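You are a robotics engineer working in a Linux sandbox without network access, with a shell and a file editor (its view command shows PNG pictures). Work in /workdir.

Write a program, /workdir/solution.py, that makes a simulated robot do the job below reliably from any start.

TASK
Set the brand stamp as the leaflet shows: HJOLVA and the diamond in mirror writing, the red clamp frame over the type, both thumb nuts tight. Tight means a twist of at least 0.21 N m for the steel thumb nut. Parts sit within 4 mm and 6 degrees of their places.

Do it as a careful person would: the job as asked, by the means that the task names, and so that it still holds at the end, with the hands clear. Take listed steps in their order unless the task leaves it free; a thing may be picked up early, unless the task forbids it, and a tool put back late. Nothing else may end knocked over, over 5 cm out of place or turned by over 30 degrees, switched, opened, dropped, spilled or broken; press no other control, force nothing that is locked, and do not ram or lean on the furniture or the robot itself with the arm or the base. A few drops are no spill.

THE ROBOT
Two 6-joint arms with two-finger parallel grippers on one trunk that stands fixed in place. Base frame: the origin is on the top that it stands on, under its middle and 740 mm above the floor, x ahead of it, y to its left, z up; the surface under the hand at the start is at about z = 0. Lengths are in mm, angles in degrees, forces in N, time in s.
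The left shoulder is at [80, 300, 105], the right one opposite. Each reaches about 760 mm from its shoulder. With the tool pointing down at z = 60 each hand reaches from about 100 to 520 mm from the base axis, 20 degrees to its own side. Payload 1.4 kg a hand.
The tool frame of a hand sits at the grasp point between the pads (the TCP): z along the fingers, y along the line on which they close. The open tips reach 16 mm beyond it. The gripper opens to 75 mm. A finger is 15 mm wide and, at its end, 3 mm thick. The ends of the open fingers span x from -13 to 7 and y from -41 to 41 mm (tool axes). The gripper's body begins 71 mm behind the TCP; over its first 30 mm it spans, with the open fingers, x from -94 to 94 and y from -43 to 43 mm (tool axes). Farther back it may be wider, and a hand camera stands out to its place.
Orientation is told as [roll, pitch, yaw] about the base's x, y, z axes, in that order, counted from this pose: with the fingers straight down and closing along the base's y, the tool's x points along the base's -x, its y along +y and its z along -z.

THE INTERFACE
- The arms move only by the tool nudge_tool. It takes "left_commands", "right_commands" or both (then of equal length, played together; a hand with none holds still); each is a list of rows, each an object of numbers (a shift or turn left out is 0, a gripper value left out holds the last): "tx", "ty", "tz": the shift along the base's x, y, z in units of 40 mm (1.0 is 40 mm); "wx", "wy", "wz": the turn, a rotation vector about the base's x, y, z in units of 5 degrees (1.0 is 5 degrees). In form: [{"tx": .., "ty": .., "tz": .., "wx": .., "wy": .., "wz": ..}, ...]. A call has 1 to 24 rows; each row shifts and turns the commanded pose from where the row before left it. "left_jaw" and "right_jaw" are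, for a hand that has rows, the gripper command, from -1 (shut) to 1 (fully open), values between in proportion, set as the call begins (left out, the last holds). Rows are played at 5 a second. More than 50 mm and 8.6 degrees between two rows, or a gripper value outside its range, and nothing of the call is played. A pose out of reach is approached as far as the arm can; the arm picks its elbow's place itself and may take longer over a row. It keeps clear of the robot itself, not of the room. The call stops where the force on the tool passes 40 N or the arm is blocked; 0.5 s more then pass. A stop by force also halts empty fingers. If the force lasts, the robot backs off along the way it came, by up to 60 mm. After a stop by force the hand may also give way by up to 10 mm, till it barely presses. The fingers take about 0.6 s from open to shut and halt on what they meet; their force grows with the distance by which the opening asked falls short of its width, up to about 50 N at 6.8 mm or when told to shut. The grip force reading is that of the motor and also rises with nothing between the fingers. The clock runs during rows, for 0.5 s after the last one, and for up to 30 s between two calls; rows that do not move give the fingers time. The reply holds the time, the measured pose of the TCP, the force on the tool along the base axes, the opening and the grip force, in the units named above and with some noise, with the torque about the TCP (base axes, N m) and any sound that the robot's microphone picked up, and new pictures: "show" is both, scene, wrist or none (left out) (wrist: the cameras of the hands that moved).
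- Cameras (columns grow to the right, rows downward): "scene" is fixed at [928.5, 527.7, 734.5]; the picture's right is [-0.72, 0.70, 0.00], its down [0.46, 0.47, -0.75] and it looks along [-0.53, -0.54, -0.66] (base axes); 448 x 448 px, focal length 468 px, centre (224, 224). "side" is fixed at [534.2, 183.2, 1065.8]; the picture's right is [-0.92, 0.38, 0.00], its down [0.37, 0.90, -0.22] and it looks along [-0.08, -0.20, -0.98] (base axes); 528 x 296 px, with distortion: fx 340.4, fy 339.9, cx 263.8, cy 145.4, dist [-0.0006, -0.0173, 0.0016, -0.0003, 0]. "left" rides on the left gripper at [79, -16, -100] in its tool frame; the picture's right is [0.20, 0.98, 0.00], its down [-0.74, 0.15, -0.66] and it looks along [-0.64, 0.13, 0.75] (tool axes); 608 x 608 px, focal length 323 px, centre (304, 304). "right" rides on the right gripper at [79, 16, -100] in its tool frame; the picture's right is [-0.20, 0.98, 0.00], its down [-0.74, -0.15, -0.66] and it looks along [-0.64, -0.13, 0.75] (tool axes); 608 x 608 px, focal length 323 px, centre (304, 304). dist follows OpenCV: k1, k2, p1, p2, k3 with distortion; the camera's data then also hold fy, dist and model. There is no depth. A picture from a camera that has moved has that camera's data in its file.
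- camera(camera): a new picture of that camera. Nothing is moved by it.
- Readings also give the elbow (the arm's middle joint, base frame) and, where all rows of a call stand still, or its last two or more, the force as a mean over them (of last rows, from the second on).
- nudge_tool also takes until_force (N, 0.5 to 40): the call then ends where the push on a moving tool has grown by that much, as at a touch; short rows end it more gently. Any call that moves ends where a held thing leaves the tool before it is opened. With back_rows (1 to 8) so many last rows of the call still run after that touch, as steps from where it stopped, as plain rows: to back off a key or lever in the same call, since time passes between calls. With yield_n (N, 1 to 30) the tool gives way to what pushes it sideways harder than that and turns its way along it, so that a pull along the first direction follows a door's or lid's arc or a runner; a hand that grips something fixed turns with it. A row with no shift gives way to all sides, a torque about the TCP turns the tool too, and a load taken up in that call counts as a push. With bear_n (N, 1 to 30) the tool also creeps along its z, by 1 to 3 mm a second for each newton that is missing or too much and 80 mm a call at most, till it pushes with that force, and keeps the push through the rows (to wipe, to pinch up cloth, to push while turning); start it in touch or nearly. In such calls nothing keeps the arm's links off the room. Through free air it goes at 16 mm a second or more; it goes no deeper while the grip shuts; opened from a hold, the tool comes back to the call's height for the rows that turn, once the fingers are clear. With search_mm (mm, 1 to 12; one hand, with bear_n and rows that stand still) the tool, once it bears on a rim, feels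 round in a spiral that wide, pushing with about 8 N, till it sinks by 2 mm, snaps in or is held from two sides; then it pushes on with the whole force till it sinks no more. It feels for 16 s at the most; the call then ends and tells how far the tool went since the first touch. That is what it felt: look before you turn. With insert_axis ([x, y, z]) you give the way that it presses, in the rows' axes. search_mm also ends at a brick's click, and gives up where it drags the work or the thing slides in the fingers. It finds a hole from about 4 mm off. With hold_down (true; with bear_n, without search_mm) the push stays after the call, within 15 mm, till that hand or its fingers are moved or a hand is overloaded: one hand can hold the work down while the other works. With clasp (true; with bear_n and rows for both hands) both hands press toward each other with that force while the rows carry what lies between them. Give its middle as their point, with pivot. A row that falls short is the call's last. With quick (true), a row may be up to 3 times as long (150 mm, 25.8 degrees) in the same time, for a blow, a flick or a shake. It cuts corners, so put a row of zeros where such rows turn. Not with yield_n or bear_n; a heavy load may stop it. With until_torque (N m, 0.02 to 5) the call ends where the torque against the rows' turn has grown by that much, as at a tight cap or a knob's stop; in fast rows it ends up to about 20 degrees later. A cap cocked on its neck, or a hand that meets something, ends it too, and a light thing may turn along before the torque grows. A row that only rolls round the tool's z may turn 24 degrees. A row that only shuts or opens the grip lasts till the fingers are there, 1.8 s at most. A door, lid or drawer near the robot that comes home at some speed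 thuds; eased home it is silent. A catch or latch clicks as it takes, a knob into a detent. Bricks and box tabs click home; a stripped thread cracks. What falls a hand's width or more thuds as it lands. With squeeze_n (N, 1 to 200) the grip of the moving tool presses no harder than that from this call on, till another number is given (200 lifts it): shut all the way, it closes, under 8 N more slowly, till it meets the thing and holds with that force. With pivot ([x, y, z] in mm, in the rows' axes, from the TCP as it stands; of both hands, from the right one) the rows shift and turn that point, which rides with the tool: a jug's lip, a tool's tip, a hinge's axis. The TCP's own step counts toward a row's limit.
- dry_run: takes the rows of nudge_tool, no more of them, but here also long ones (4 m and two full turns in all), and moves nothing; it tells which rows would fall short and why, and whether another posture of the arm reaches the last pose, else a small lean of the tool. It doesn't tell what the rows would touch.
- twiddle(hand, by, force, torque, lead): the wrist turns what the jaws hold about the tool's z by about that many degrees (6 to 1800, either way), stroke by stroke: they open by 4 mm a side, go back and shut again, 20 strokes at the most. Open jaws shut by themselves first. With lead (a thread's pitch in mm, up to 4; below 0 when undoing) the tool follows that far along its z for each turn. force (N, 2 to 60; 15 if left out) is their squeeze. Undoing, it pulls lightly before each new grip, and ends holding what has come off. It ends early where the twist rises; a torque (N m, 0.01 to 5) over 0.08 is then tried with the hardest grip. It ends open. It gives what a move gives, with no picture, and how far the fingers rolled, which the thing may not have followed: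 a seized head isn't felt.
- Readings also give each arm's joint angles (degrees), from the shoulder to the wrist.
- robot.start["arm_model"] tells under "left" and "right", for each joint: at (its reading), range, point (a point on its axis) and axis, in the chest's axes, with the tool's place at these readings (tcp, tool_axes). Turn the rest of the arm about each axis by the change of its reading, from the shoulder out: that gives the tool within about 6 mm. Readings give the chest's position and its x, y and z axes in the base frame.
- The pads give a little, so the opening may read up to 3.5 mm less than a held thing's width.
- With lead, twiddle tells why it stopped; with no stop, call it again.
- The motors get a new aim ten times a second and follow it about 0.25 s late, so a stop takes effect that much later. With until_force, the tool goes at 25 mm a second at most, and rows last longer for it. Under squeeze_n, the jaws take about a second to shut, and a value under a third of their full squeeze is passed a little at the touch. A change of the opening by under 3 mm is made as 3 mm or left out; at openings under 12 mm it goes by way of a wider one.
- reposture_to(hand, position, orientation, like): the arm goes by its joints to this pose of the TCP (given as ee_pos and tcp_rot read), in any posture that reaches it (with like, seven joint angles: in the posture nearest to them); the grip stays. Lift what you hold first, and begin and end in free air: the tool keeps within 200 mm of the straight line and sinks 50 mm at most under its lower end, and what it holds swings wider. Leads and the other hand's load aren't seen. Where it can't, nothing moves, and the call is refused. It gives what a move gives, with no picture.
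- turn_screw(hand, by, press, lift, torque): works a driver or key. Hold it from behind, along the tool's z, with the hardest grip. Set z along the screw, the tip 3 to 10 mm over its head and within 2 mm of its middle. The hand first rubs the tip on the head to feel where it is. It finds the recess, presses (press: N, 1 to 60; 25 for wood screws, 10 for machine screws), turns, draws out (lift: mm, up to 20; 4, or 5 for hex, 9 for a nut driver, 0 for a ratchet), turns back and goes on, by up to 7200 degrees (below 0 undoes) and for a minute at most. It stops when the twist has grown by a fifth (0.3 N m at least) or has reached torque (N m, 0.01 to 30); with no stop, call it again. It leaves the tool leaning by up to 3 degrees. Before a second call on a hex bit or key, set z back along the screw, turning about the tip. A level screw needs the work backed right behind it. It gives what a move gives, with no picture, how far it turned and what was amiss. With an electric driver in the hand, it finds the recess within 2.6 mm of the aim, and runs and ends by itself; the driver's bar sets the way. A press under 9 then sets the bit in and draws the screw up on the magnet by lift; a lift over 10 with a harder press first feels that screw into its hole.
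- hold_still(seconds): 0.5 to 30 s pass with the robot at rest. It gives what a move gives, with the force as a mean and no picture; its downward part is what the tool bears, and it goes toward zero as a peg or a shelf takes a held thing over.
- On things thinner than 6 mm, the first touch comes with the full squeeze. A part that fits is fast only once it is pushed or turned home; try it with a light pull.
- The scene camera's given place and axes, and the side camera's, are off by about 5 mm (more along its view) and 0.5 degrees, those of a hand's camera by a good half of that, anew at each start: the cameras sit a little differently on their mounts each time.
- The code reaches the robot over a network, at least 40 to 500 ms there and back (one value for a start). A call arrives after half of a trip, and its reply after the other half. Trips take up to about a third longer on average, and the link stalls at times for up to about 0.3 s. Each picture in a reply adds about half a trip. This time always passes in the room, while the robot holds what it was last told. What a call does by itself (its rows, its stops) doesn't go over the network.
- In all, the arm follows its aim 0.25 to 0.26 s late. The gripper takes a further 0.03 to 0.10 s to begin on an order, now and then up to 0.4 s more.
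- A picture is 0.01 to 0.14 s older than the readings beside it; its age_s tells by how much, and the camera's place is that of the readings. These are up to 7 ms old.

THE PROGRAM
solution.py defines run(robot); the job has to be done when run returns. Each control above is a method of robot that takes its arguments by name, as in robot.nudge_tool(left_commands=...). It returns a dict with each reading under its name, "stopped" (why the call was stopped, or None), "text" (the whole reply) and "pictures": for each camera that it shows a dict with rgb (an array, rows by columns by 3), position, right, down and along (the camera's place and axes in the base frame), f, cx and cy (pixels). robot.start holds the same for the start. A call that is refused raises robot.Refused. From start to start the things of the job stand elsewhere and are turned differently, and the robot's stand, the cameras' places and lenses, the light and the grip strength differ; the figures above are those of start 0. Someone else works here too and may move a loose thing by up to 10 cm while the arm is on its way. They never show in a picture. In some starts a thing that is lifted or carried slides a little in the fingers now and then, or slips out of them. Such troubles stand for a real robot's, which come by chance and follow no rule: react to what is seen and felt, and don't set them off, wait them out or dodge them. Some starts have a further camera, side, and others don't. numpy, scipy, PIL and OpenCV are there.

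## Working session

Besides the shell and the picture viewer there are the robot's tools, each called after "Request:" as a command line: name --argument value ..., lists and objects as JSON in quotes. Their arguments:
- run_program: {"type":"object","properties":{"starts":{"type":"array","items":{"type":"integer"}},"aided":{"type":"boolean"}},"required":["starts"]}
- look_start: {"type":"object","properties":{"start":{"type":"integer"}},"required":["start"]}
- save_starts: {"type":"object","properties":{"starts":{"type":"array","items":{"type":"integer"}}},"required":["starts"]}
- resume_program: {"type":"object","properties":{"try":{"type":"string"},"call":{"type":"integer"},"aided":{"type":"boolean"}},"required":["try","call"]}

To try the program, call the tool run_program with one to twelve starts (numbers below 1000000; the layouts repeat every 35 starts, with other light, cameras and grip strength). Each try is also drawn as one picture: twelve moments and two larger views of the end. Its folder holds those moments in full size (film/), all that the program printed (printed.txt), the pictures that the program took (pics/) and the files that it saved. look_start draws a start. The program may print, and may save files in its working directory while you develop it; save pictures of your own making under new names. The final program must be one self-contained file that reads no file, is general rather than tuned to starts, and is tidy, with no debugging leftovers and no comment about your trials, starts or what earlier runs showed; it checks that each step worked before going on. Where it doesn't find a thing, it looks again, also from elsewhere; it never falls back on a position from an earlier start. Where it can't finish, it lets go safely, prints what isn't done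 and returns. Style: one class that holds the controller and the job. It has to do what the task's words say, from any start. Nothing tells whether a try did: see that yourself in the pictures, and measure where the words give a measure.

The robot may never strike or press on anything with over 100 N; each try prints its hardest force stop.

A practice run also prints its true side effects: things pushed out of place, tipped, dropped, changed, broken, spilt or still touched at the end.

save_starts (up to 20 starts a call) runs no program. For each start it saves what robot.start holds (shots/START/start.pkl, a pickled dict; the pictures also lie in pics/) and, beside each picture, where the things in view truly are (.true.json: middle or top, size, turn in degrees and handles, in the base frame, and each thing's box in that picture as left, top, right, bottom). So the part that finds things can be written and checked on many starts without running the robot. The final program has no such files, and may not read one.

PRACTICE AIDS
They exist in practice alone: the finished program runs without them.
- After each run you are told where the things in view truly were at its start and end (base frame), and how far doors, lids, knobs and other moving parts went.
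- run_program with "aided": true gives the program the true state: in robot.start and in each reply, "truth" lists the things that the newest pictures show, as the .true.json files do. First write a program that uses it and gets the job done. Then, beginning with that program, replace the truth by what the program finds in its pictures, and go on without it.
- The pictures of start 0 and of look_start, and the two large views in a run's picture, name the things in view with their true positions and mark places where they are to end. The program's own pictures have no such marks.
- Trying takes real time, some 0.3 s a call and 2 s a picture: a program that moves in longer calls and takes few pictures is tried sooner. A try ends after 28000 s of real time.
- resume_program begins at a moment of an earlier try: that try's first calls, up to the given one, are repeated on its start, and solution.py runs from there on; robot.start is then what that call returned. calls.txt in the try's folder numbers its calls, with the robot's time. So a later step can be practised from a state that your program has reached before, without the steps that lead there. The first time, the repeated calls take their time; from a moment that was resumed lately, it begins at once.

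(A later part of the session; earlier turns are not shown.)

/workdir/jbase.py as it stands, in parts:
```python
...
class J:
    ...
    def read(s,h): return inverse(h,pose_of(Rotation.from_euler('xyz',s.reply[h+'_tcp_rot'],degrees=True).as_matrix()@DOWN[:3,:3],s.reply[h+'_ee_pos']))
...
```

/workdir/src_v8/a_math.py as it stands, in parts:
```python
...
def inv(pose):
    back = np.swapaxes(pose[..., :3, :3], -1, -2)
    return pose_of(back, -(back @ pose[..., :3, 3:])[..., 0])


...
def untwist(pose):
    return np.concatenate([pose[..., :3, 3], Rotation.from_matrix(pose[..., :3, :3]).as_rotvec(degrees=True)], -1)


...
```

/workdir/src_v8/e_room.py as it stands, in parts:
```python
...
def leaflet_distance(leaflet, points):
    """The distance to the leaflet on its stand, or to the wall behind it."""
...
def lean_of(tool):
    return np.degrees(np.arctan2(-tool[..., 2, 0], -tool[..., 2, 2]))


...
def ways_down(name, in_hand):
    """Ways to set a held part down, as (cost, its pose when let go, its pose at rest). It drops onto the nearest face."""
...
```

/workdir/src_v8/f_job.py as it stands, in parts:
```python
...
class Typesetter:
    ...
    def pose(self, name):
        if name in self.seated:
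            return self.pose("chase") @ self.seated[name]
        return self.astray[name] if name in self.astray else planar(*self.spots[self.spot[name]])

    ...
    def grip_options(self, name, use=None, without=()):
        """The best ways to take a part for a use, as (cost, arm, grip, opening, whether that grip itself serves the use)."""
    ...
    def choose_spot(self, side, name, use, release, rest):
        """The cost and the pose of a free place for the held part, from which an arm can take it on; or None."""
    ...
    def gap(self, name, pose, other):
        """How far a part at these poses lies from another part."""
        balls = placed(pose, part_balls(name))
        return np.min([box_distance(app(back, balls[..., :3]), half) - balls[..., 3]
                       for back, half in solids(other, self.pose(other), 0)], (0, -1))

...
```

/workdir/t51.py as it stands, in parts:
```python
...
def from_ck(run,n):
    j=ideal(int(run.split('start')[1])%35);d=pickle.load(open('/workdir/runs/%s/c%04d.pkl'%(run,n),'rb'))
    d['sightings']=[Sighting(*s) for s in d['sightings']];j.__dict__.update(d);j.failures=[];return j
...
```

```bash
cd /workdir; for s in 50 55 56 57; do echo "=== $s"; grep -n -E "TROUBLE|DROP|PLAN|RELAY|DRAG|RAKE|astray|CHECKPOINT|FIT|borne" runs/031_start$s/log.txt | awk '{k=$2 $3 $4 $5 $6; if (k!=p) print; p=k}' | tail -32 | cut -c1-200; done
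```

```text
=== 50
989:2055 CHECKPOINT 932 nut 1
990:2070 TROUBLE there is no room to put the nut 1 down
991:2070 CHECKPOINT 934 nut 1
992:2085 TROUBLE there is no room to put the nut 1 down
993:2085 CHECKPOINT 936 nut 1
994:2100 TROUBLE there is no room to put the nut 1 down
995:2100 CHECKPOINT 938 nut 1
996:2115 TROUBLE there is no room to put the nut 1 down
997:2115 CHECKPOINT 940 nut 1
998:2131 TROUBLE there is no room to put the nut 1 down
999:2131 CHECKPOINT 942 nut 1
1000:2146 TROUBLE there is no room to put the nut 1 down
1001:2146 CHECKPOINT 944 nut 1
1002:2161 TROUBLE there is no room to put the nut 1 down
1003:2161 CHECKPOINT 946 nut 1
1004:2176 TROUBLE there is no room to put the nut 1 down
1005:2176 CHECKPOINT 948 nut 1
1006:2190 TROUBLE there is no room to put the nut 1 down
1007:2190 CHECKPOINT 950 nut 1
1008:2206 TROUBLE there is no room to put the nut 1 down
1009:2206 CHECKPOINT 952 nut 1
1010:2221 TROUBLE there is no room to put the nut 1 down
1011:2221 CHECKPOINT 954 nut 1
1012:2235 TROUBLE there is no room to put the nut 1 down
1013:2235 CHECKPOINT 956 nut 1
1014:2250 TROUBLE there is no room to put the nut 1 down
1015:2250 CHECKPOINT 958 nut 1
1016:2264 TROUBLE there is no room to put the nut 1 down
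1017:2264 CHECKPOINT 960 nut 1
1018:2278 TROUBLE there is no room to put the nut 1 down
1019:2278 CHECKPOINT 962 None
1020:2292 RELAY nut 1 [160. 120.   0.   0.   0.  30.] 21
=== 55
236: 288 TROUBLE the fingers cannot get at the diamond
237: 288 CHECKPOINT 150 diamond
242: 298   astray diamond [531.7  -0.6   3.9 -76.7  63.4  76.9] tilt 90 q 0.97 n 39
243: 298 TROUBLE the fingers cannot get at the diamond
244: 298 CHECKPOINT 155 diamond
249: 307   astray diamond [531.5  -0.7   3.9 -76.9  63.1  76.5] tilt 90 q 1.00 n 40
250: 307 TROUBLE the fingers cannot get at the diamond
251: 307 CHECKPOINT 160 diamond
256: 316   astray diamond [531.7  -0.9   3.9 -76.9  63.2  76.3] tilt 90 q 1.00 n 39
257: 316 TROUBLE the fingers cannot get at the diamond
258: 316 CHECKPOINT 165 diamond
264: 325   astray diamond [531.9  -0.9   3.7 -76.9  63.4  76.6] tilt 90 q 0.97 n 39
265: 325 TROUBLE the fingers cannot get at the diamond
266: 325 CHECKPOINT 170 diamond
271: 334   astray diamond [531.9  -0.8   4.  -76.8  63.6  76.6] tilt 90 q 0.97 n 40
272: 334 TROUBLE the fingers cannot get at the diamond
273: 334 CHECKPOINT 175 diamond
278: 343   astray diamond [531.7  -1.1   3.9 -77.   63.1  76.3] tilt 90 q 1.00 n 40
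279: 343 TROUBLE the fingers cannot get at the diamond
280: 343 CHECKPOINT 180 diamond
285: 352   astray diamond [531.9  -1.1   3.7 -76.9  63.   76.2] tilt 90 q 0.97 n 40
286: 352 TROUBLE the fingers cannot get at the diamond
287: 352 CHECKPOINT 185 diamond
292: 361   astray diamond [532.1  -1.2   3.8 -77.2  62.9  76.2] tilt 90 q 1.00 n 40
293: 361 TROUBLE the fingers cannot get at the diamond
294: 361 CHECKPOINT 190 diamond
299: 370   astray diamond [532.1  -0.8   3.7 -77.   63.   76.2] tilt 90 q 0.97 n 40
300: 370 TROUBLE the fingers cannot get at the diamond
301: 370 CHECKPOINT 195 diamond
306: 378   astray diamond [532.1  -0.9   3.9 -77.2  63.1  76.2] tilt 90 q 0.97 n 40
307: 378 TROUBLE the fingers cannot get at the diamond
308: 378 CHECKPOINT 200 None
=== 56
184: 284   astray diamond [450.7  -0.3   7.7  83.5  58.  -85. ] tilt 89 q 1.00 n 47
185: 284 CHECKPOINT 151 diamond
186: 284 PLAN diamond 36.1 left [ -11.5    0.    12.7 -155.3    0.    91. ] 0.0 33.0 False
190: 291   astray diamond [449.8  -1.1   6.4  83.4  58.6 -85.1] tilt 89 q 0.97 n 34
191: 293 CHECKPOINT 156 diamond
195: 298   astray diamond [450.5  -0.3   6.8  83.5  58.  -84.9] tilt 89 q 1.00 n 45
196: 298 CHECKPOINT 159 diamond
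197: 298 PLAN diamond 35.7 left [ -11.5    0.    12.7 -155.3    0.    91.1] 0.0 33.0 False
201: 305   astray diamond [449.6  -1.1   6.6  83.6  58.2 -84.4] tilt 90 q 1.00 n 33
202: 307 CHECKPOINT 164 diamond
206: 313   astray diamond [450.7   0.    7.   83.4  58.6 -84.6] tilt 90 q 1.00 n 47
207: 313 CHECKPOINT 167 diamond
208: 313 PLAN diamond 35.4 left [ -11.4    0.    12.6 -155.5    0.    90.6] 0.0 33.0 False
212: 320   astray diamond [450.   -1.2   9.5  83.8  60.  -85.1] tilt 90 q 0.98 n 46
213: 322 CHECKPOINT 172 diamond
217: 328   astray diamond [450.6  -0.2   7.3  83.3  58.3 -85. ] tilt 89 q 0.98 n 47
218: 328 CHECKPOINT 175 diamond
219: 328 PLAN diamond 36.1 left [ -11.5    0.    12.6 -155.3    0.    91. ] 0.0 33.0 False
223: 334   astray diamond [449.8  -1.2   7.7  82.5  59.6 -86. ] tilt 89 q 1.00 n 44
224: 336 CHECKPOINT 180 diamond
228: 342   astray diamond [450.8  -0.    6.9  83.3  58.6 -84.9] tilt 89 q 1.00 n 47
229: 342 CHECKPOINT 183 diamond
230: 342 PLAN diamond 36.1 left [ -11.4    0.    12.6 -155.4    0.    90.8] 0.0 33.0 False
234: 349   astray diamond [450.1  -1.4   8.   82.9  59.9 -85.9] tilt 89 q 1.00 n 44
235: 351 CHECKPOINT 188 diamond
239: 357   astray diamond [450.6  -0.3   6.9  83.6  58.8 -84.6] tilt 90 q 1.00 n 47
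240: 357 CHECKPOINT 191 diamond
241: 357 PLAN diamond 35.7 left [ -11.4    0.    12.5 -155.7    0.    90.3] 0.0 33.0 False
245: 364   astray diamond [450.3  -1.1   8.9  83.4  59.9 -85.5] tilt 90 q 0.98 n 46
246: 366 CHECKPOINT 196 diamond
250: 371   astray diamond [450.7  -0.3   7.4  83.8  58.8 -84.4] tilt 90 q 0.98 n 47
251: 371 CHECKPOINT 199 None
=== 57
165: 361 TROUBLE the fingers cannot get at the diamond
166: 361 CHECKPOINT 153 diamond
168: 373   astray diamond [ 640.7 -121.8    7.4  -96.1   45.2   95.5] tilt 90 q 0.96 n 49
169: 373 TROUBLE the fingers cannot get at the diamond
170: 373 CHECKPOINT 158 diamond
172: 384   astray diamond [ 640.9 -121.6    7.6  -96.3   45.4   95.4] tilt 90 q 1.00 n 51
173: 384 TROUBLE the fingers cannot get at the diamond
174: 384 CHECKPOINT 163 diamond
176: 396   astray diamond [ 640.8 -121.8    7.4  -96.4   45.8   95.5] tilt 90 q 1.00 n 50
177: 396 TROUBLE the fingers cannot get at the diamond
178: 396 CHECKPOINT 168 diamond
180: 408   astray diamond [ 641.  -121.9    6.7  -95.6   46.2   96. ] tilt 89 q 0.98 n 48
181: 408 TROUBLE the fingers cannot get at the diamond
182: 408 CHECKPOINT 173 diamond
184: 420   astray diamond [ 640.6 -121.8    6.6  -95.9   45.7   95.6] tilt 90 q 1.00 n 50
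185: 420 TROUBLE the fingers cannot get at the diamond
186: 420 CHECKPOINT 178 diamond
188: 432   astray diamond [ 640.3 -121.9    7.2  -96.    46.    95.6] tilt 90 q 1.00 n 50
189: 432 TROUBLE the fingers cannot get at the diamond
190: 432 CHECKPOINT 183 diamond
192: 444   astray diamond [ 640.6 -122.2    7.2  -96.1   46.    95.4] tilt 90 q 0.98 n 51
193: 444 TROUBLE the fingers cannot get at the diamond
194: 444 CHECKPOINT 188 diamond
196: 455   astray diamond [ 640.8 -122.2    7.3  -96.2   45.4   95.1] tilt 90 q 1.00 n 51
197: 455 TROUBLE the fingers cannot get at the diamond
198: 455 CHECKPOINT 193 diamond
200: 467   astray diamond [ 640.8 -122.     6.7  -96.4   45.4   95.1] tilt 90 q 1.00 n 51
201: 467 TROUBLE the fingers cannot get at the diamond
202: 467 CHECKPOINT 198 diamond
204: 479   astray diamond [ 640.9 -122.     6.7  -96.    45.8   95.6] tilt 90 q 1.00 n 49
205: 479 TROUBLE the fingers cannot get at the diamond
206: 479 CHECKPOINT 203 None
```

```bash
cd /workdir; cat jlib.py; cat t51.py; cat ck.py; cat s.py; cat t68.py
```

```text
exec(open('/workdir/lib.py').read())
exec(compile(open('/workdir/src/f_job.py').read(),'f_job','exec'))
class _R: start={}
def job_at(run,t,say=False):
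    d,v=load_view(run,view_at(run,t));j=Typesetter(_R());j.view=v;j.calibration=d['cal'];j.seated=dict(d['seated']);j.held=d['held'];j.in_hand=d['in_hand'];j.leaflet=d['leaflet'];j.surveyed=True
    for k,p in d['poses'].items(): j.spot[k]=len(j.spots);j.spots.append(np.array([p[0,3],p[1,3],yaw_of(p)]))
    j.say=(lambda *a:print(*a)) if say else (lambda *a:None);j.opening=lambda s:d['width'];j.tool=lambda s:d['tool'];j.d=d;j.best_quality=lambda n:1
    return j
# ideal-world continuation from a checkpoint
import sys,glob;A=sys.argv[1:];sys.argv=['x']
exec(open('/workdir/t41.py').read())
def from_ck(run,n):
    j=ideal(int(run.split('start')[1])%35);d=pickle.load(open('/workdir/runs/%s/c%04d.pkl'%(run,n),'rb'))
    d['sightings']=[Sighting(*s) for s in d['sightings']];j.__dict__.update(d);j.failures=[];return j
if A:
    j=from_ck(A[0],int(A[1]));t0=time.time()
    j.best_quality=lambda n:1
    Ideal.first={}
    try: j.set_stamp()
    except Exception: traceback.print_exc()
    print(show(j),'%.0fs'%(time.time()-t0))
import sys,base64,os
run,n=sys.argv[1],int(sys.argv[2])
open('/workdir/xck.py','w').write('CK=%r\n'%base64.b64encode(open(f'/workdir/runs/{run}/c{n:04d}.pkl','rb').read()))
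os.system('cd /workdir; python3 build.py xck.py xr.py '+' '.join(sys.argv[3:]))
# s.py run t1 t2 ... : montage of the wrist pictures nearest to these times, with the believed poses drawn
exec(open('/workdir/lib.py').read())
args=sys.argv[1:];ims=[];raw='raw' in args;args=[a for a in args if a!='raw'];sc=1.
for a in args:
    if '_start' in a: run=a;continue
    if a.startswith('x'): sc=float(a[1:]);continue
    n=view_at(run,float(a));d,v=load_view(run,n);back=inv(d['camera'])
    scene=[(SHAPE[k],back@p) for k,p in d['poses'].items()]+[(SHAPE[k],back@d['poses']['chase']@p) for k,p in d['seated'].items()]
    if d['held']: scene.append((SHAPE[d['held']],inv(d['mount'])@d['in_hand']))
    im=d['rgb'][...,::-1].copy() if raw else overlay(v,scene)
    cv2.putText(im,'%s %d'%(run,d['t']),(5,20),0,.6,(0,0,255),2);ims.append(cv2.resize(im,None,fx=sc,fy=sc,interpolation=cv2.INTER_AREA))
c=min(len(ims),int(1300/ims[0].shape[1]) or 1)
while len(ims)%c: ims.append(ims[0]*0)
cv2.imwrite('v/a.png',np.vstack([np.hstack(ims[i:i+c]) for i in range(0,len(ims),c)]))
# true moves of things over a run
import sys,glob,pickle,numpy as np
last={}
for f in sorted(glob.glob('/workdir/runs/%s/v*.pkl'%sys.argv[1])):
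    d=pickle.load(open(f,'rb'))
    for t in d.get('truth') or []:
        n=t['name'];c=np.array(t['centre'])
        if len(sys.argv)>2 and not any(a in n for a in sys.argv[2:]): continue
        if 'nut' in n:
            if not any(k.startswith('nut') and np.abs(v-c).max()<1.5 for k,v in last.items()): print(round(d['t']),'nut',c,t.get('yaw'),d['held']);last['nut%d'%len(last)]=c
            continue
        if n in last and np.abs(c-last[n]).max()>1.2 and (d['held'] or '?').lower() not in n.split(): print(round(d['t']),n,last[n],c)
        last[n]=c
```

```bash
cd /workdir; cat src/c_shapes.py | sed -n 1,110p; grep -n "def lying" -A14 src/*.py; grep -n "def waist" -A6 src/*.py;  grep -n "def remoteness" -A14 src/*.py
```

```text
# ---------------------------------------------------------------- the parts
TABLE, DARK, YELLOW, BRASS, RED, STEEL, INK = range(7)
COLOUR = np.array([[140, 140, 140], [42, 46, 58], [191, 161, 45], [160, 135, 75],
                   [130, 12, 10], [100, 105, 125], [23, 22, 45]], float)
WIDTH = {"diamond": 18, "A": 29, "V": 26, "L": 22, "O": 28, "J": 20, "H": 25}      # in the leaflet's order
EITHER_WAY_ROUND = "diamond", "O", "H", "frame"
BARS, NUTS = ("chase", "frame"), ("nut 1", "nut 2")
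FOOT, FACE, GLYPH_TOP = 17, 34.5, 36                     # a type: half its foot's length, and its heights
WAIST, BACK_TILT = 21, 98.8                              # where it is held, and its tilt when it lies on its back
POCKET_END, POCKET_SIDE, FLOOR, RIM = 85.3, 17.3, 10, 18
FRAME_END = 136
STUD, STUD_TOP, THREAD_START, NUT_HOME, PITCH = 120, 39, 34.5, 27, 1.25
OVER = shift(z=12) @ turn(0, 180)                        # turns a nut onto its other face

CUBE = grid(*[(-1, 1)] * 3)
Shape = namedtuple("Shape", "boxes cylinders ink lines middle half")


def arc(x, y, a, b, start, end, count):
    return [(x + a * np.cos(t), y + b * np.sin(t)) for t in np.radians(np.linspace(start, end, count))]


def mirrored(half):
    return half + [(-x, y) for x, y in half[::-1] if x]


def shape_of(boxes=(), cylinders=(), glyph=()):
    """A part made of boxes (x0, x1, y0, y1, z0, z1, material), upright cylinders and a raised glyph."""
    lines, ink = [], None
    for x0, x1, y0, y1, z0, z1, _ in boxes:
        lines += [[(x0, y, z), (x1, y, z)] for y in (y0, y1) for z in (z0, z1)]
        lines += [[(x, y0, z), (x, y1, z)] for x in (x0, x1) for z in (z0, z1)]
        lines += [[(x, y, z0), (x, y, z1)] for x in (x0, x1) for y in (y0, y1)]
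    for x, y, r, z0, z1, _ in cylinders:
        ring = arc(x, y, r, r, 0, 360, 17 if r < 8 else 41)
        lines += [[(*a, z), (*b, z)] for a, b in zip(ring, ring[1:]) for z in ([z1] if z1 - z0 < 1 else [z0, z1])]
    if glyph:
        lines += [[(*a, z), (*b, z)] for loop in glyph for a, b in zip(loop, loop[1:] + loop[:1]) for z in (FACE, GLYPH_TOP)]
        ink = np.zeros((641, 641), np.uint8)
        cv2.fillPoly(ink, [np.round(np.array(loop) * 320 + 5120).astype(np.int32) for loop in glyph], 1, shift=4)
    lines = np.array(lines, float)
    low, high = lines.min((0, 1)), lines.max((0, 1))
    return Shape(np.array(boxes, float), np.array(cylinders, float), ink, lines, (low + high) / 2, (high - low) / 2)


GLYPH = {
    "diamond": [mirrored([(0, 9.7), (7.1, 0), (0, -9.7)])],
    "A": [mirrored([(3.4, 10.7), (12.8, -10.7), (6.6, -10.7), (4.9, -7)]), mirrored([(0, 4.4), (3.1, -2.8)])],
    "V": [mirrored([(0, -3.9), (5.3, 10.65), (11.2, 10.65), (3.2, -10.65)])],
    "L": [[(3.2, 10.6), (9.1, 10.6), (9.1, -10.6), (-9.1, -10.6), (-9.1, -6.2), (3.2, -6.2)]],
    "O": [arc(0, 0, 12.25, 10.7, 0, 342, 20), arc(0, 0, 6.1, 6.5, 0, 336, 15)],
    "J": [[(-2.1, 10.55), (-8.3, 10.55)] + arc(-.15, -4.35, 8.15, 6.45, 180, 360, 9) + arc(.1, -4.35, 2.15, 1.9, 360, 180, 5)],
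    "H": [mirrored([(4.9, 2.35), (4.9, 10.7), (10.75, 10.7), (10.75, -10.7), (4.9, -10.7), (4.9, -2.35)])],
}
SHAPE = {name: shape_of([(.1 - w / 2, w / 2 - .1, -FOOT, FOOT, 0, 7.8, BRASS), (.1 - w / 2, w / 2 - .1, -12.87, 12.87, 7.8, FACE, BRASS)],
                        glyph=[[(.99 * x, .99 * y) for x, y in loop] for loop in GLYPH[name]]) for name, w in WIDTH.items()}
SHAPE["chase"] = shape_of(
    [(-142, 142, POCKET_SIDE, 37.5, 0, RIM, DARK), (-142, 142, -37.5, -POCKET_SIDE, 0, RIM, DARK),
     (-142, -POCKET_END, -POCKET_SIDE, POCKET_SIDE, 0, RIM, DARK), (POCKET_END, 142, -POCKET_SIDE, POCKET_SIDE, 0, RIM, DARK),
     (-POCKET_END, POCKET_END, -POCKET_SIDE, POCKET_SIDE, 0, FLOOR, DARK), (-110.3, 110.3, -38.5, -30.6, 4.8, 18.3, YELLOW)],
    [(x, 0, 3.9, RIM, STUD_TOP - .4, STEEL) for x in (-STUD, STUD)])
SHAPE["frame"] = shape_of(
    [(-136, 136, 13.6, 27, 0, 9, RED), (-136, 136, -27, -13.6, 0, 9, RED),
     (-136, -86, -13.6, 13.6, 0, 9, RED), (86, 136, -13.6, 13.6, 0, 9, RED)],
    [(x, 0, 4.6, 9, 9.02, DARK) for x in (-STUD, STUD)])
SHAPE.update(dict.fromkeys(NUTS, shape_of(cylinders=[(0, 0, 14, 0, 12, STEEL), (0, 0, 4.4, 12, 12.02, INK), (0, 0, 4.4, -.02, 0, INK)])))


def corners_of(name):
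    return np.array([grid(box[0:2], box[2:4], box[4:6]) for box in SHAPE[name].boxes])


def waist(name):
    return WAIST if name in WIDTH else SHAPE[name].middle[2]


def lying(name, rotations):
    """The poses of a part that touches the table, turned so, with its waist over the origin."""
    poses = rotations @ shift(z=-waist(name))
    return shift(z=-app(poses, SHAPE[name].lines.reshape(-1, 3))[..., 2].min(-1)) @ poses


def hit(shape, eye, rays):
    """Depth, material and face where each ray first meets a shape."""
    rays = np.where(np.abs(rays) < 1e-9, 1e-9, rays)
    hits = []
    for box in shape.boxes:
        a, b = (box[0:6:2] - eye) / rays, (box[1:6:2] - eye) / rays
        enter = np.minimum(a, b)
        hits.append((enter.max(1), enter.max(1) < np.maximum(a, b).min(1), box[6], enter.argmax(1)))
    for x, y, r, z0, z1, material in shape.cylinders:
        off = eye[:2] - [x, y]
        a, b = (rays[:, :2] ** 2).sum(1), rays[:, :2] @ off
        root = np.sqrt(np.maximum(b * b - a * (off @ off - r * r), 0))
        caps = (np.array([[z0], [z1]]) - eye[2]) / rays[:, 2]
        t = np.maximum((-b - root) / a, caps.min(0))
        hits.append((t, t < np.minimum((root - b) / a, caps.max(0)), material, np.where(t > caps.min(0), 3, 2)))
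    for z in () if shape.ink is None else (FACE + .01, GLYPH_TOP):
        t = (z - eye[2]) / rays[:, 2]
        x, y = np.clip(np.round((eye[:2] + t[:, None] * rays[:, :2]) * 20 + 320), 0, 640).astype(int).T
        hits.append((t, shape.ink[y, x] > 0, INK, np.full(len(rays), 2)))
    depth = np.array([np.where(met & (t > 0), t, np.inf) for t, met, _, _ in hits])
    first, every = depth.argmin(0), np.arange(len(rays))
    return depth[first, every], np.array([h[2] for h in hits], int)[first], np.array([h[3] for h in hits])[first, every]


def edge_points(shape, eye, step):
    """Points and directions along all edges, spaced by the angle `step` as seen from `eye`."""
    lines = [shape.lines]
    for x, y, r, z0, z1, _ in shape.cylinders:
src/c_shapes.py:77:def lying(name, rotations):
src/c_shapes.py-78-    """The poses of a part that touches the table, turned so, with its waist over the origin."""
src/c_shapes.py-79-    poses = rotations @ shift(z=-waist(name))
src/c_shapes.py-80-    return shift(z=-app(poses, SHAPE[name].lines.reshape(-1, 3))[..., 2].min(-1)) @ poses
src/c_shapes.py-81-
src/c_shapes.py-82-
src/c_shapes.py-83-def hit(shape, eye, rays):
src/c_shapes.py-84-    """Depth, material and face where each ray first meets a shape."""
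src/c_shapes.py-85-    rays = np.where(np.abs(rays) < 1e-9, 1e-9, rays)
src/c_shapes.py-86-    hits = []
src/c_shapes.py-87-    for box in shape.boxes:
src/c_shapes.py-88-        a, b = (box[0:6:2] - eye) / rays, (box[1:6:2] - eye) / rays
src/c_shapes.py-89-        enter = np.minimum(a, b)
src/c_shapes.py-90-        hits.append((enter.max(1), enter.max(1) < np.maximum(a, b).min(1), box[6], enter.argmax(1)))
src/c_shapes.py-91-    for x, y, r, z0, z1, material in shape.cylinders:
src/c_shapes.py:73:def waist(name):
src/c_shapes.py-74-    return WAIST if name in WIDTH else SHAPE[name].middle[2]
src/c_shapes.py-75-
src/c_shapes.py-76-
src/c_shapes.py-77-def lying(name, rotations):
src/c_shapes.py-78-    """The poses of a part that touches the table, turned so, with its waist over the origin."""
src/c_shapes.py-79-    poses = rotations @ shift(z=-waist(name))
src/b_arm.py:58:def remoteness(points):
src/b_arm.py-59-    """How far points lie from the nearer arm's foot."""
src/b_arm.py-60-    return norm(points[..., None, :2] - FEET).min(-1)
src/b_arm.py-61-
src/b_arm.py-62-
src/b_arm.py-63-def awkwardness(points):
src/b_arm.py-64-    """By how much points lie too far from the nearer arm, or too near to it, for an easy grip."""
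src/b_arm.py-65-    return np.maximum(np.abs(remoteness(points) - 355) - 185, 0)
src/b_arm.py-66-
src/b_arm.py-67-
src/b_arm.py-68-def torques(frames, point, force, joints=6):
src/b_arm.py-69-    """What a force at a point does to the first joints, in N m."""
src/b_arm.py-70-    return np.stack([(np.cross(point - f[..., :3, 3], force) * f[..., :3, AXES[j]]).sum(-1) / 1000 * (j < joints)
src/b_arm.py-71-                     for j, f in enumerate(frames)], -1)
src/b_arm.py-72-
```

```bash
cd /workdir; cat t41.py; grep -n -E "TROUBLE|DROP|PLAN|RELAY|DRAG|RAKE|astray|CHECKPOINT|FIT|borne|in hand" runs/031_start50/log.txt | grep -B22 -A3 -m1 "no room" | cut -c1-200
```

```text
# ideal-world run of the whole planning logic
__name__='x';exec(open('/workdir/t26.py').read())
import traceback
class Ideal(Typesetter):
    def say(s,*a):
        if a[0].split()[0] in('PLAN','RELAY','RAKE','DRAG','TROUBLE','STROKE'): s.out.append(a)
    def checkpoint(s,n): pass
    def audit(s): pass
    def joints(s,side): return s.goal[side]
    def play(s,side,aims,opening=None,**k):
        s.aim[side]=aims[-1]
        if opening is not None: s.op[side]=max(opening,s.w)if opening==0 else opening
    def opening(s,side): return s.op[side]
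    def settle(s,*a): pass
    def look(s,side,e=None): return list(s.spot)+list(s.astray)
    def inspect(s,n): pass
    def search(s,n): pass
    def confirm_chase(s,side,p): return s.pose("chase")
    def survey(s,_): return True
    def restate_aim(s,side): pass
    def take_over(s,side): pass
    def take(s,side,name,grip,op):
        s.w=grip.width-.4
        try: return Typesetter.take(s,side,name,grip,op)
        finally: s.w=7.5
    def hover(s,side,goal,h,asides=((0,0),)): return Typesetter.hover(s,side,goal,h,asides)
    def chase_near(s,p): return s.pose('chase')
    def check_seats(s,*a): s.in_doubt=False
    def press_home(s,*a): pass
    def tighten(s,n): s.choose_stroke(n);s.tight.add(n);return True
def ideal(s):
    j=world(s);del j.tool,j.opening;j.__class__=Ideal;j.out=[];j.hand_checked=True;j.op=dict.fromkeys(SIDE,14);j.w=7.5;j.aim=dict(j.goal);j.trail={k:np.zeros(6) for k in SIDE}
    j.robot._r.dry_run=lambda **k:dict(text='');return j
def show(j):
    o=[]
    for a in j.out:
        if a[0]=='PLAN': o.append('%s%s:%s(%s)'%(a[1][0],a[1][-1]*(a[1] in NUTS),a[3][0],a[2]))
        elif a[0]=='RELAY': o[-1]+='>'
        elif a[0]=='STROKE': o.append('[%s%d %d]'%(a[3][0][0],a[3][1],a[3][2]-a[3][3]))
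        else: o.append('\n   '+' '.join(map(str,a)))
    return ' '.join(o)
if len(sys.argv)>1 and 't41' in sys.argv[0]:
  for s in eval(sys.argv[1]):
    j=ideal(s);t0=time.time()
    try: j.set_stamp()
    except Exception: traceback.print_exc()
    print(s,show(j),'%.0fs'%(time.time()-t0),flush=True)
823:1609 CHECKPOINT 774 frame
846:1620 PLAN frame 4.8 right [ -5.5   0.   18.9   0.  -30.    0. ] 0.0 75.0 False
850:1634   astray frame [451.8 106.9  11.3  23.9   9.3  40.3] tilt 25 q 0.92 n 181
852:1640   astray frame [452.8 107.2  11.8  23.6   8.7  40.3] tilt 25 q 0.87 n 203
855:1653 RELAY frame [220. 120.   0.   0.   0.  60.] 30
857:1660   in hand [-0.  -0.5 -1.8 -0.6  0.5 -0. ] q 0.57 n 164 ray 0.0
862:1680 CHECKPOINT 808 frame
863:1680 PLAN frame 6.1 left [ 1.9  0.  18.5  0.  10.   0. ] 0.0 75.0 True
872:1715 FIT frame
874:1726   in hand [-0.3 -0.6  0.5  0.2 -0.3 -0.3] q 1.00 n 94 ray -0.0
899:1760 CHECKPOINT 844 nut 1
900:1760 PLAN nut 1 3.1 left [ -0.7   3.7  18.9 -14.  -16.6 -79.1] 0.0 52.0 True
909:1782 FIT nut 1
910:1784 DROP nut 1 [296.7  -1.4  77.1]
911:1789 TROUBLE dropped on purpose
912:1789 CHECKPOINT 858 nut 1
941:1806 PLAN nut 1 3.5 right [ -2.9  -2.4  18.9   7.  -19.2  39.6] 0.0 52.0 True
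950:1833 FIT nut 1
952:1837   in hand [ 0.1 -0.1 -0.2 -1.2  0.3  0. ] q 0.89 n 46 ray 0.6
961:1874   borne [121.5  -1.4  26.8  -0.8  -0.  139.9]
962:1876 TROUBLE the nut 1 is the wrong way up
963:1876 CHECKPOINT 906 nut 1
964:1879 TROUBLE there is no room to put the nut 1 down
965:1879 CHECKPOINT 908 nut 1
966:1894 TROUBLE there is no room to put the nut 1 down
967:1894 CHECKPOINT 910 nut 1
```

```bash
cd /workdir; export OMP_NUM_THREADS=1 OPENBLAS_NUM_THREADS=1; cat > t82.py <<'E'
import sys;sys.argv=['x'];exec(open('/workdir/t51.py').read())
np.set_printoptions(precision=1,suppress=True,linewidth=170)
j=from_ck('031_start50',908);j.op['right']=27
print(j.held,j.working,untwist(inv(j.in_hand)),lean_of(inv(j.in_hand)),j.upturned,j.regrip)
for c,rel,rest in ways_down(j.held,j.in_hand):
    print(c,untwist(rel),untwist(rest),lean_of(rel@inv(j.in_hand)),j.choose_spot('right',j.held,j.fitting_effort,rel,rest))
j=from_ck('031_start56',159)
print({n:untwist(j.pose(n))[[0,1,5]] for n in j.spot},untwist(j.leaflet))
for o in j.grip_options('diamond',j.fitting_effort): print(o[0],o[1],untwist(j.pose('diamond')@o[2].tool),lean_of(j.pose('diamond')@o[2].tool),o[3])
print({n:j.gap('diamond',j.pose('diamond'),n) for n in j.spot})
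for r,c in(('031_start55',150),('031_start57',153)):
    j=from_ck(r,c);print({n:j.gap('diamond',j.pose('diamond'),n).round() for n in j.spot},j.pose('diamond')[:3,2],leaflet_distance(j.leaflet,j.pose('diamond')[:3,3]))
E
python3 t82.py
```

```text
nut 1 right [ -2.3  -2.2  17.3 -54.6 150.5  11. ] 21.014810600583434 {'nut 1'} True
0 [0. 0. 0. 0. 0. 0.] [0. 0. 0. 0. 0. 0.] 21.014810600583434 (np.float64(6.155422682343119), array([[  1.,   0.,   0., 400.],
       [  0.,   1.,   0.,   0.],
       [  0.,   0.,   1.,   0.],
       [  0.,   0.,   0.,   1.]]))
{'O': array([437. , 436.1, -31.4]), 'chase': array([386.7, 113.5,  88.8]), 'L': array([ 380.3, -160.6,  -51.5]), 'A': array([ 408.1, -101.8,  -53.6]), 'nut 1': array([297.6,  97.9,  -1.8]), 'V': array([251.4, 335.5, -22.2]), 'J': array([ 227.7, -189.9,   -8.2]), 'frame': array([181.7,  92. ,  72.7]), 'H': array([327.8, 426.9,  47.4]), 'nut 2': array([456.7, 368.9,   5.8])} [641.  115.    0.    0.    0.  -88.7]
35.69908531397853 left [ 446.1  -12.    18.5   87.3 -126.2   23. ] -29.999999999999993 33.0
{'O': np.float64(410.86030379996345), 'chase': np.float64(2.3461354138309503), 'L': np.float64(118.53411571748445), 'A': np.float64(51.815143061360736), 'nut 1': np.float64(147.40109311749987), 'V': np.float64(359.70210891835), 'J': np.float64(236.48848846686852), 'frame': np.float64(238.39591116678707), 'H': np.float64(416.56705528401653), 'nut 2': np.float64(350.18150413069964)}
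{'O': np.float64(331.0), 'V': np.float64(367.0), 'H': np.float64(184.0), 'nut 1': np.float64(249.0), 'nut 2': np.float64(63.0), 'chase': np.float64(82.0), 'frame': np.float64(220.0), 'L': np.float64(336.0), 'A': np.float64(291.0), 'J': np.float64(237.0)} [-0.2  1.   0. ] 16.54010422652453
{'J': np.float64(258.0), 'chase': np.float64(215.0), 'nut 1': np.float64(455.0), 'A': np.float64(323.0), 'frame': np.float64(329.0), 'L': np.float64(297.0), 'V': np.float64(476.0), 'nut 2': np.float64(427.0), 'H': np.float64(565.0), 'O': np.float64(585.0)} [-0.6  0.8  0. ] 88.42779974149153
```

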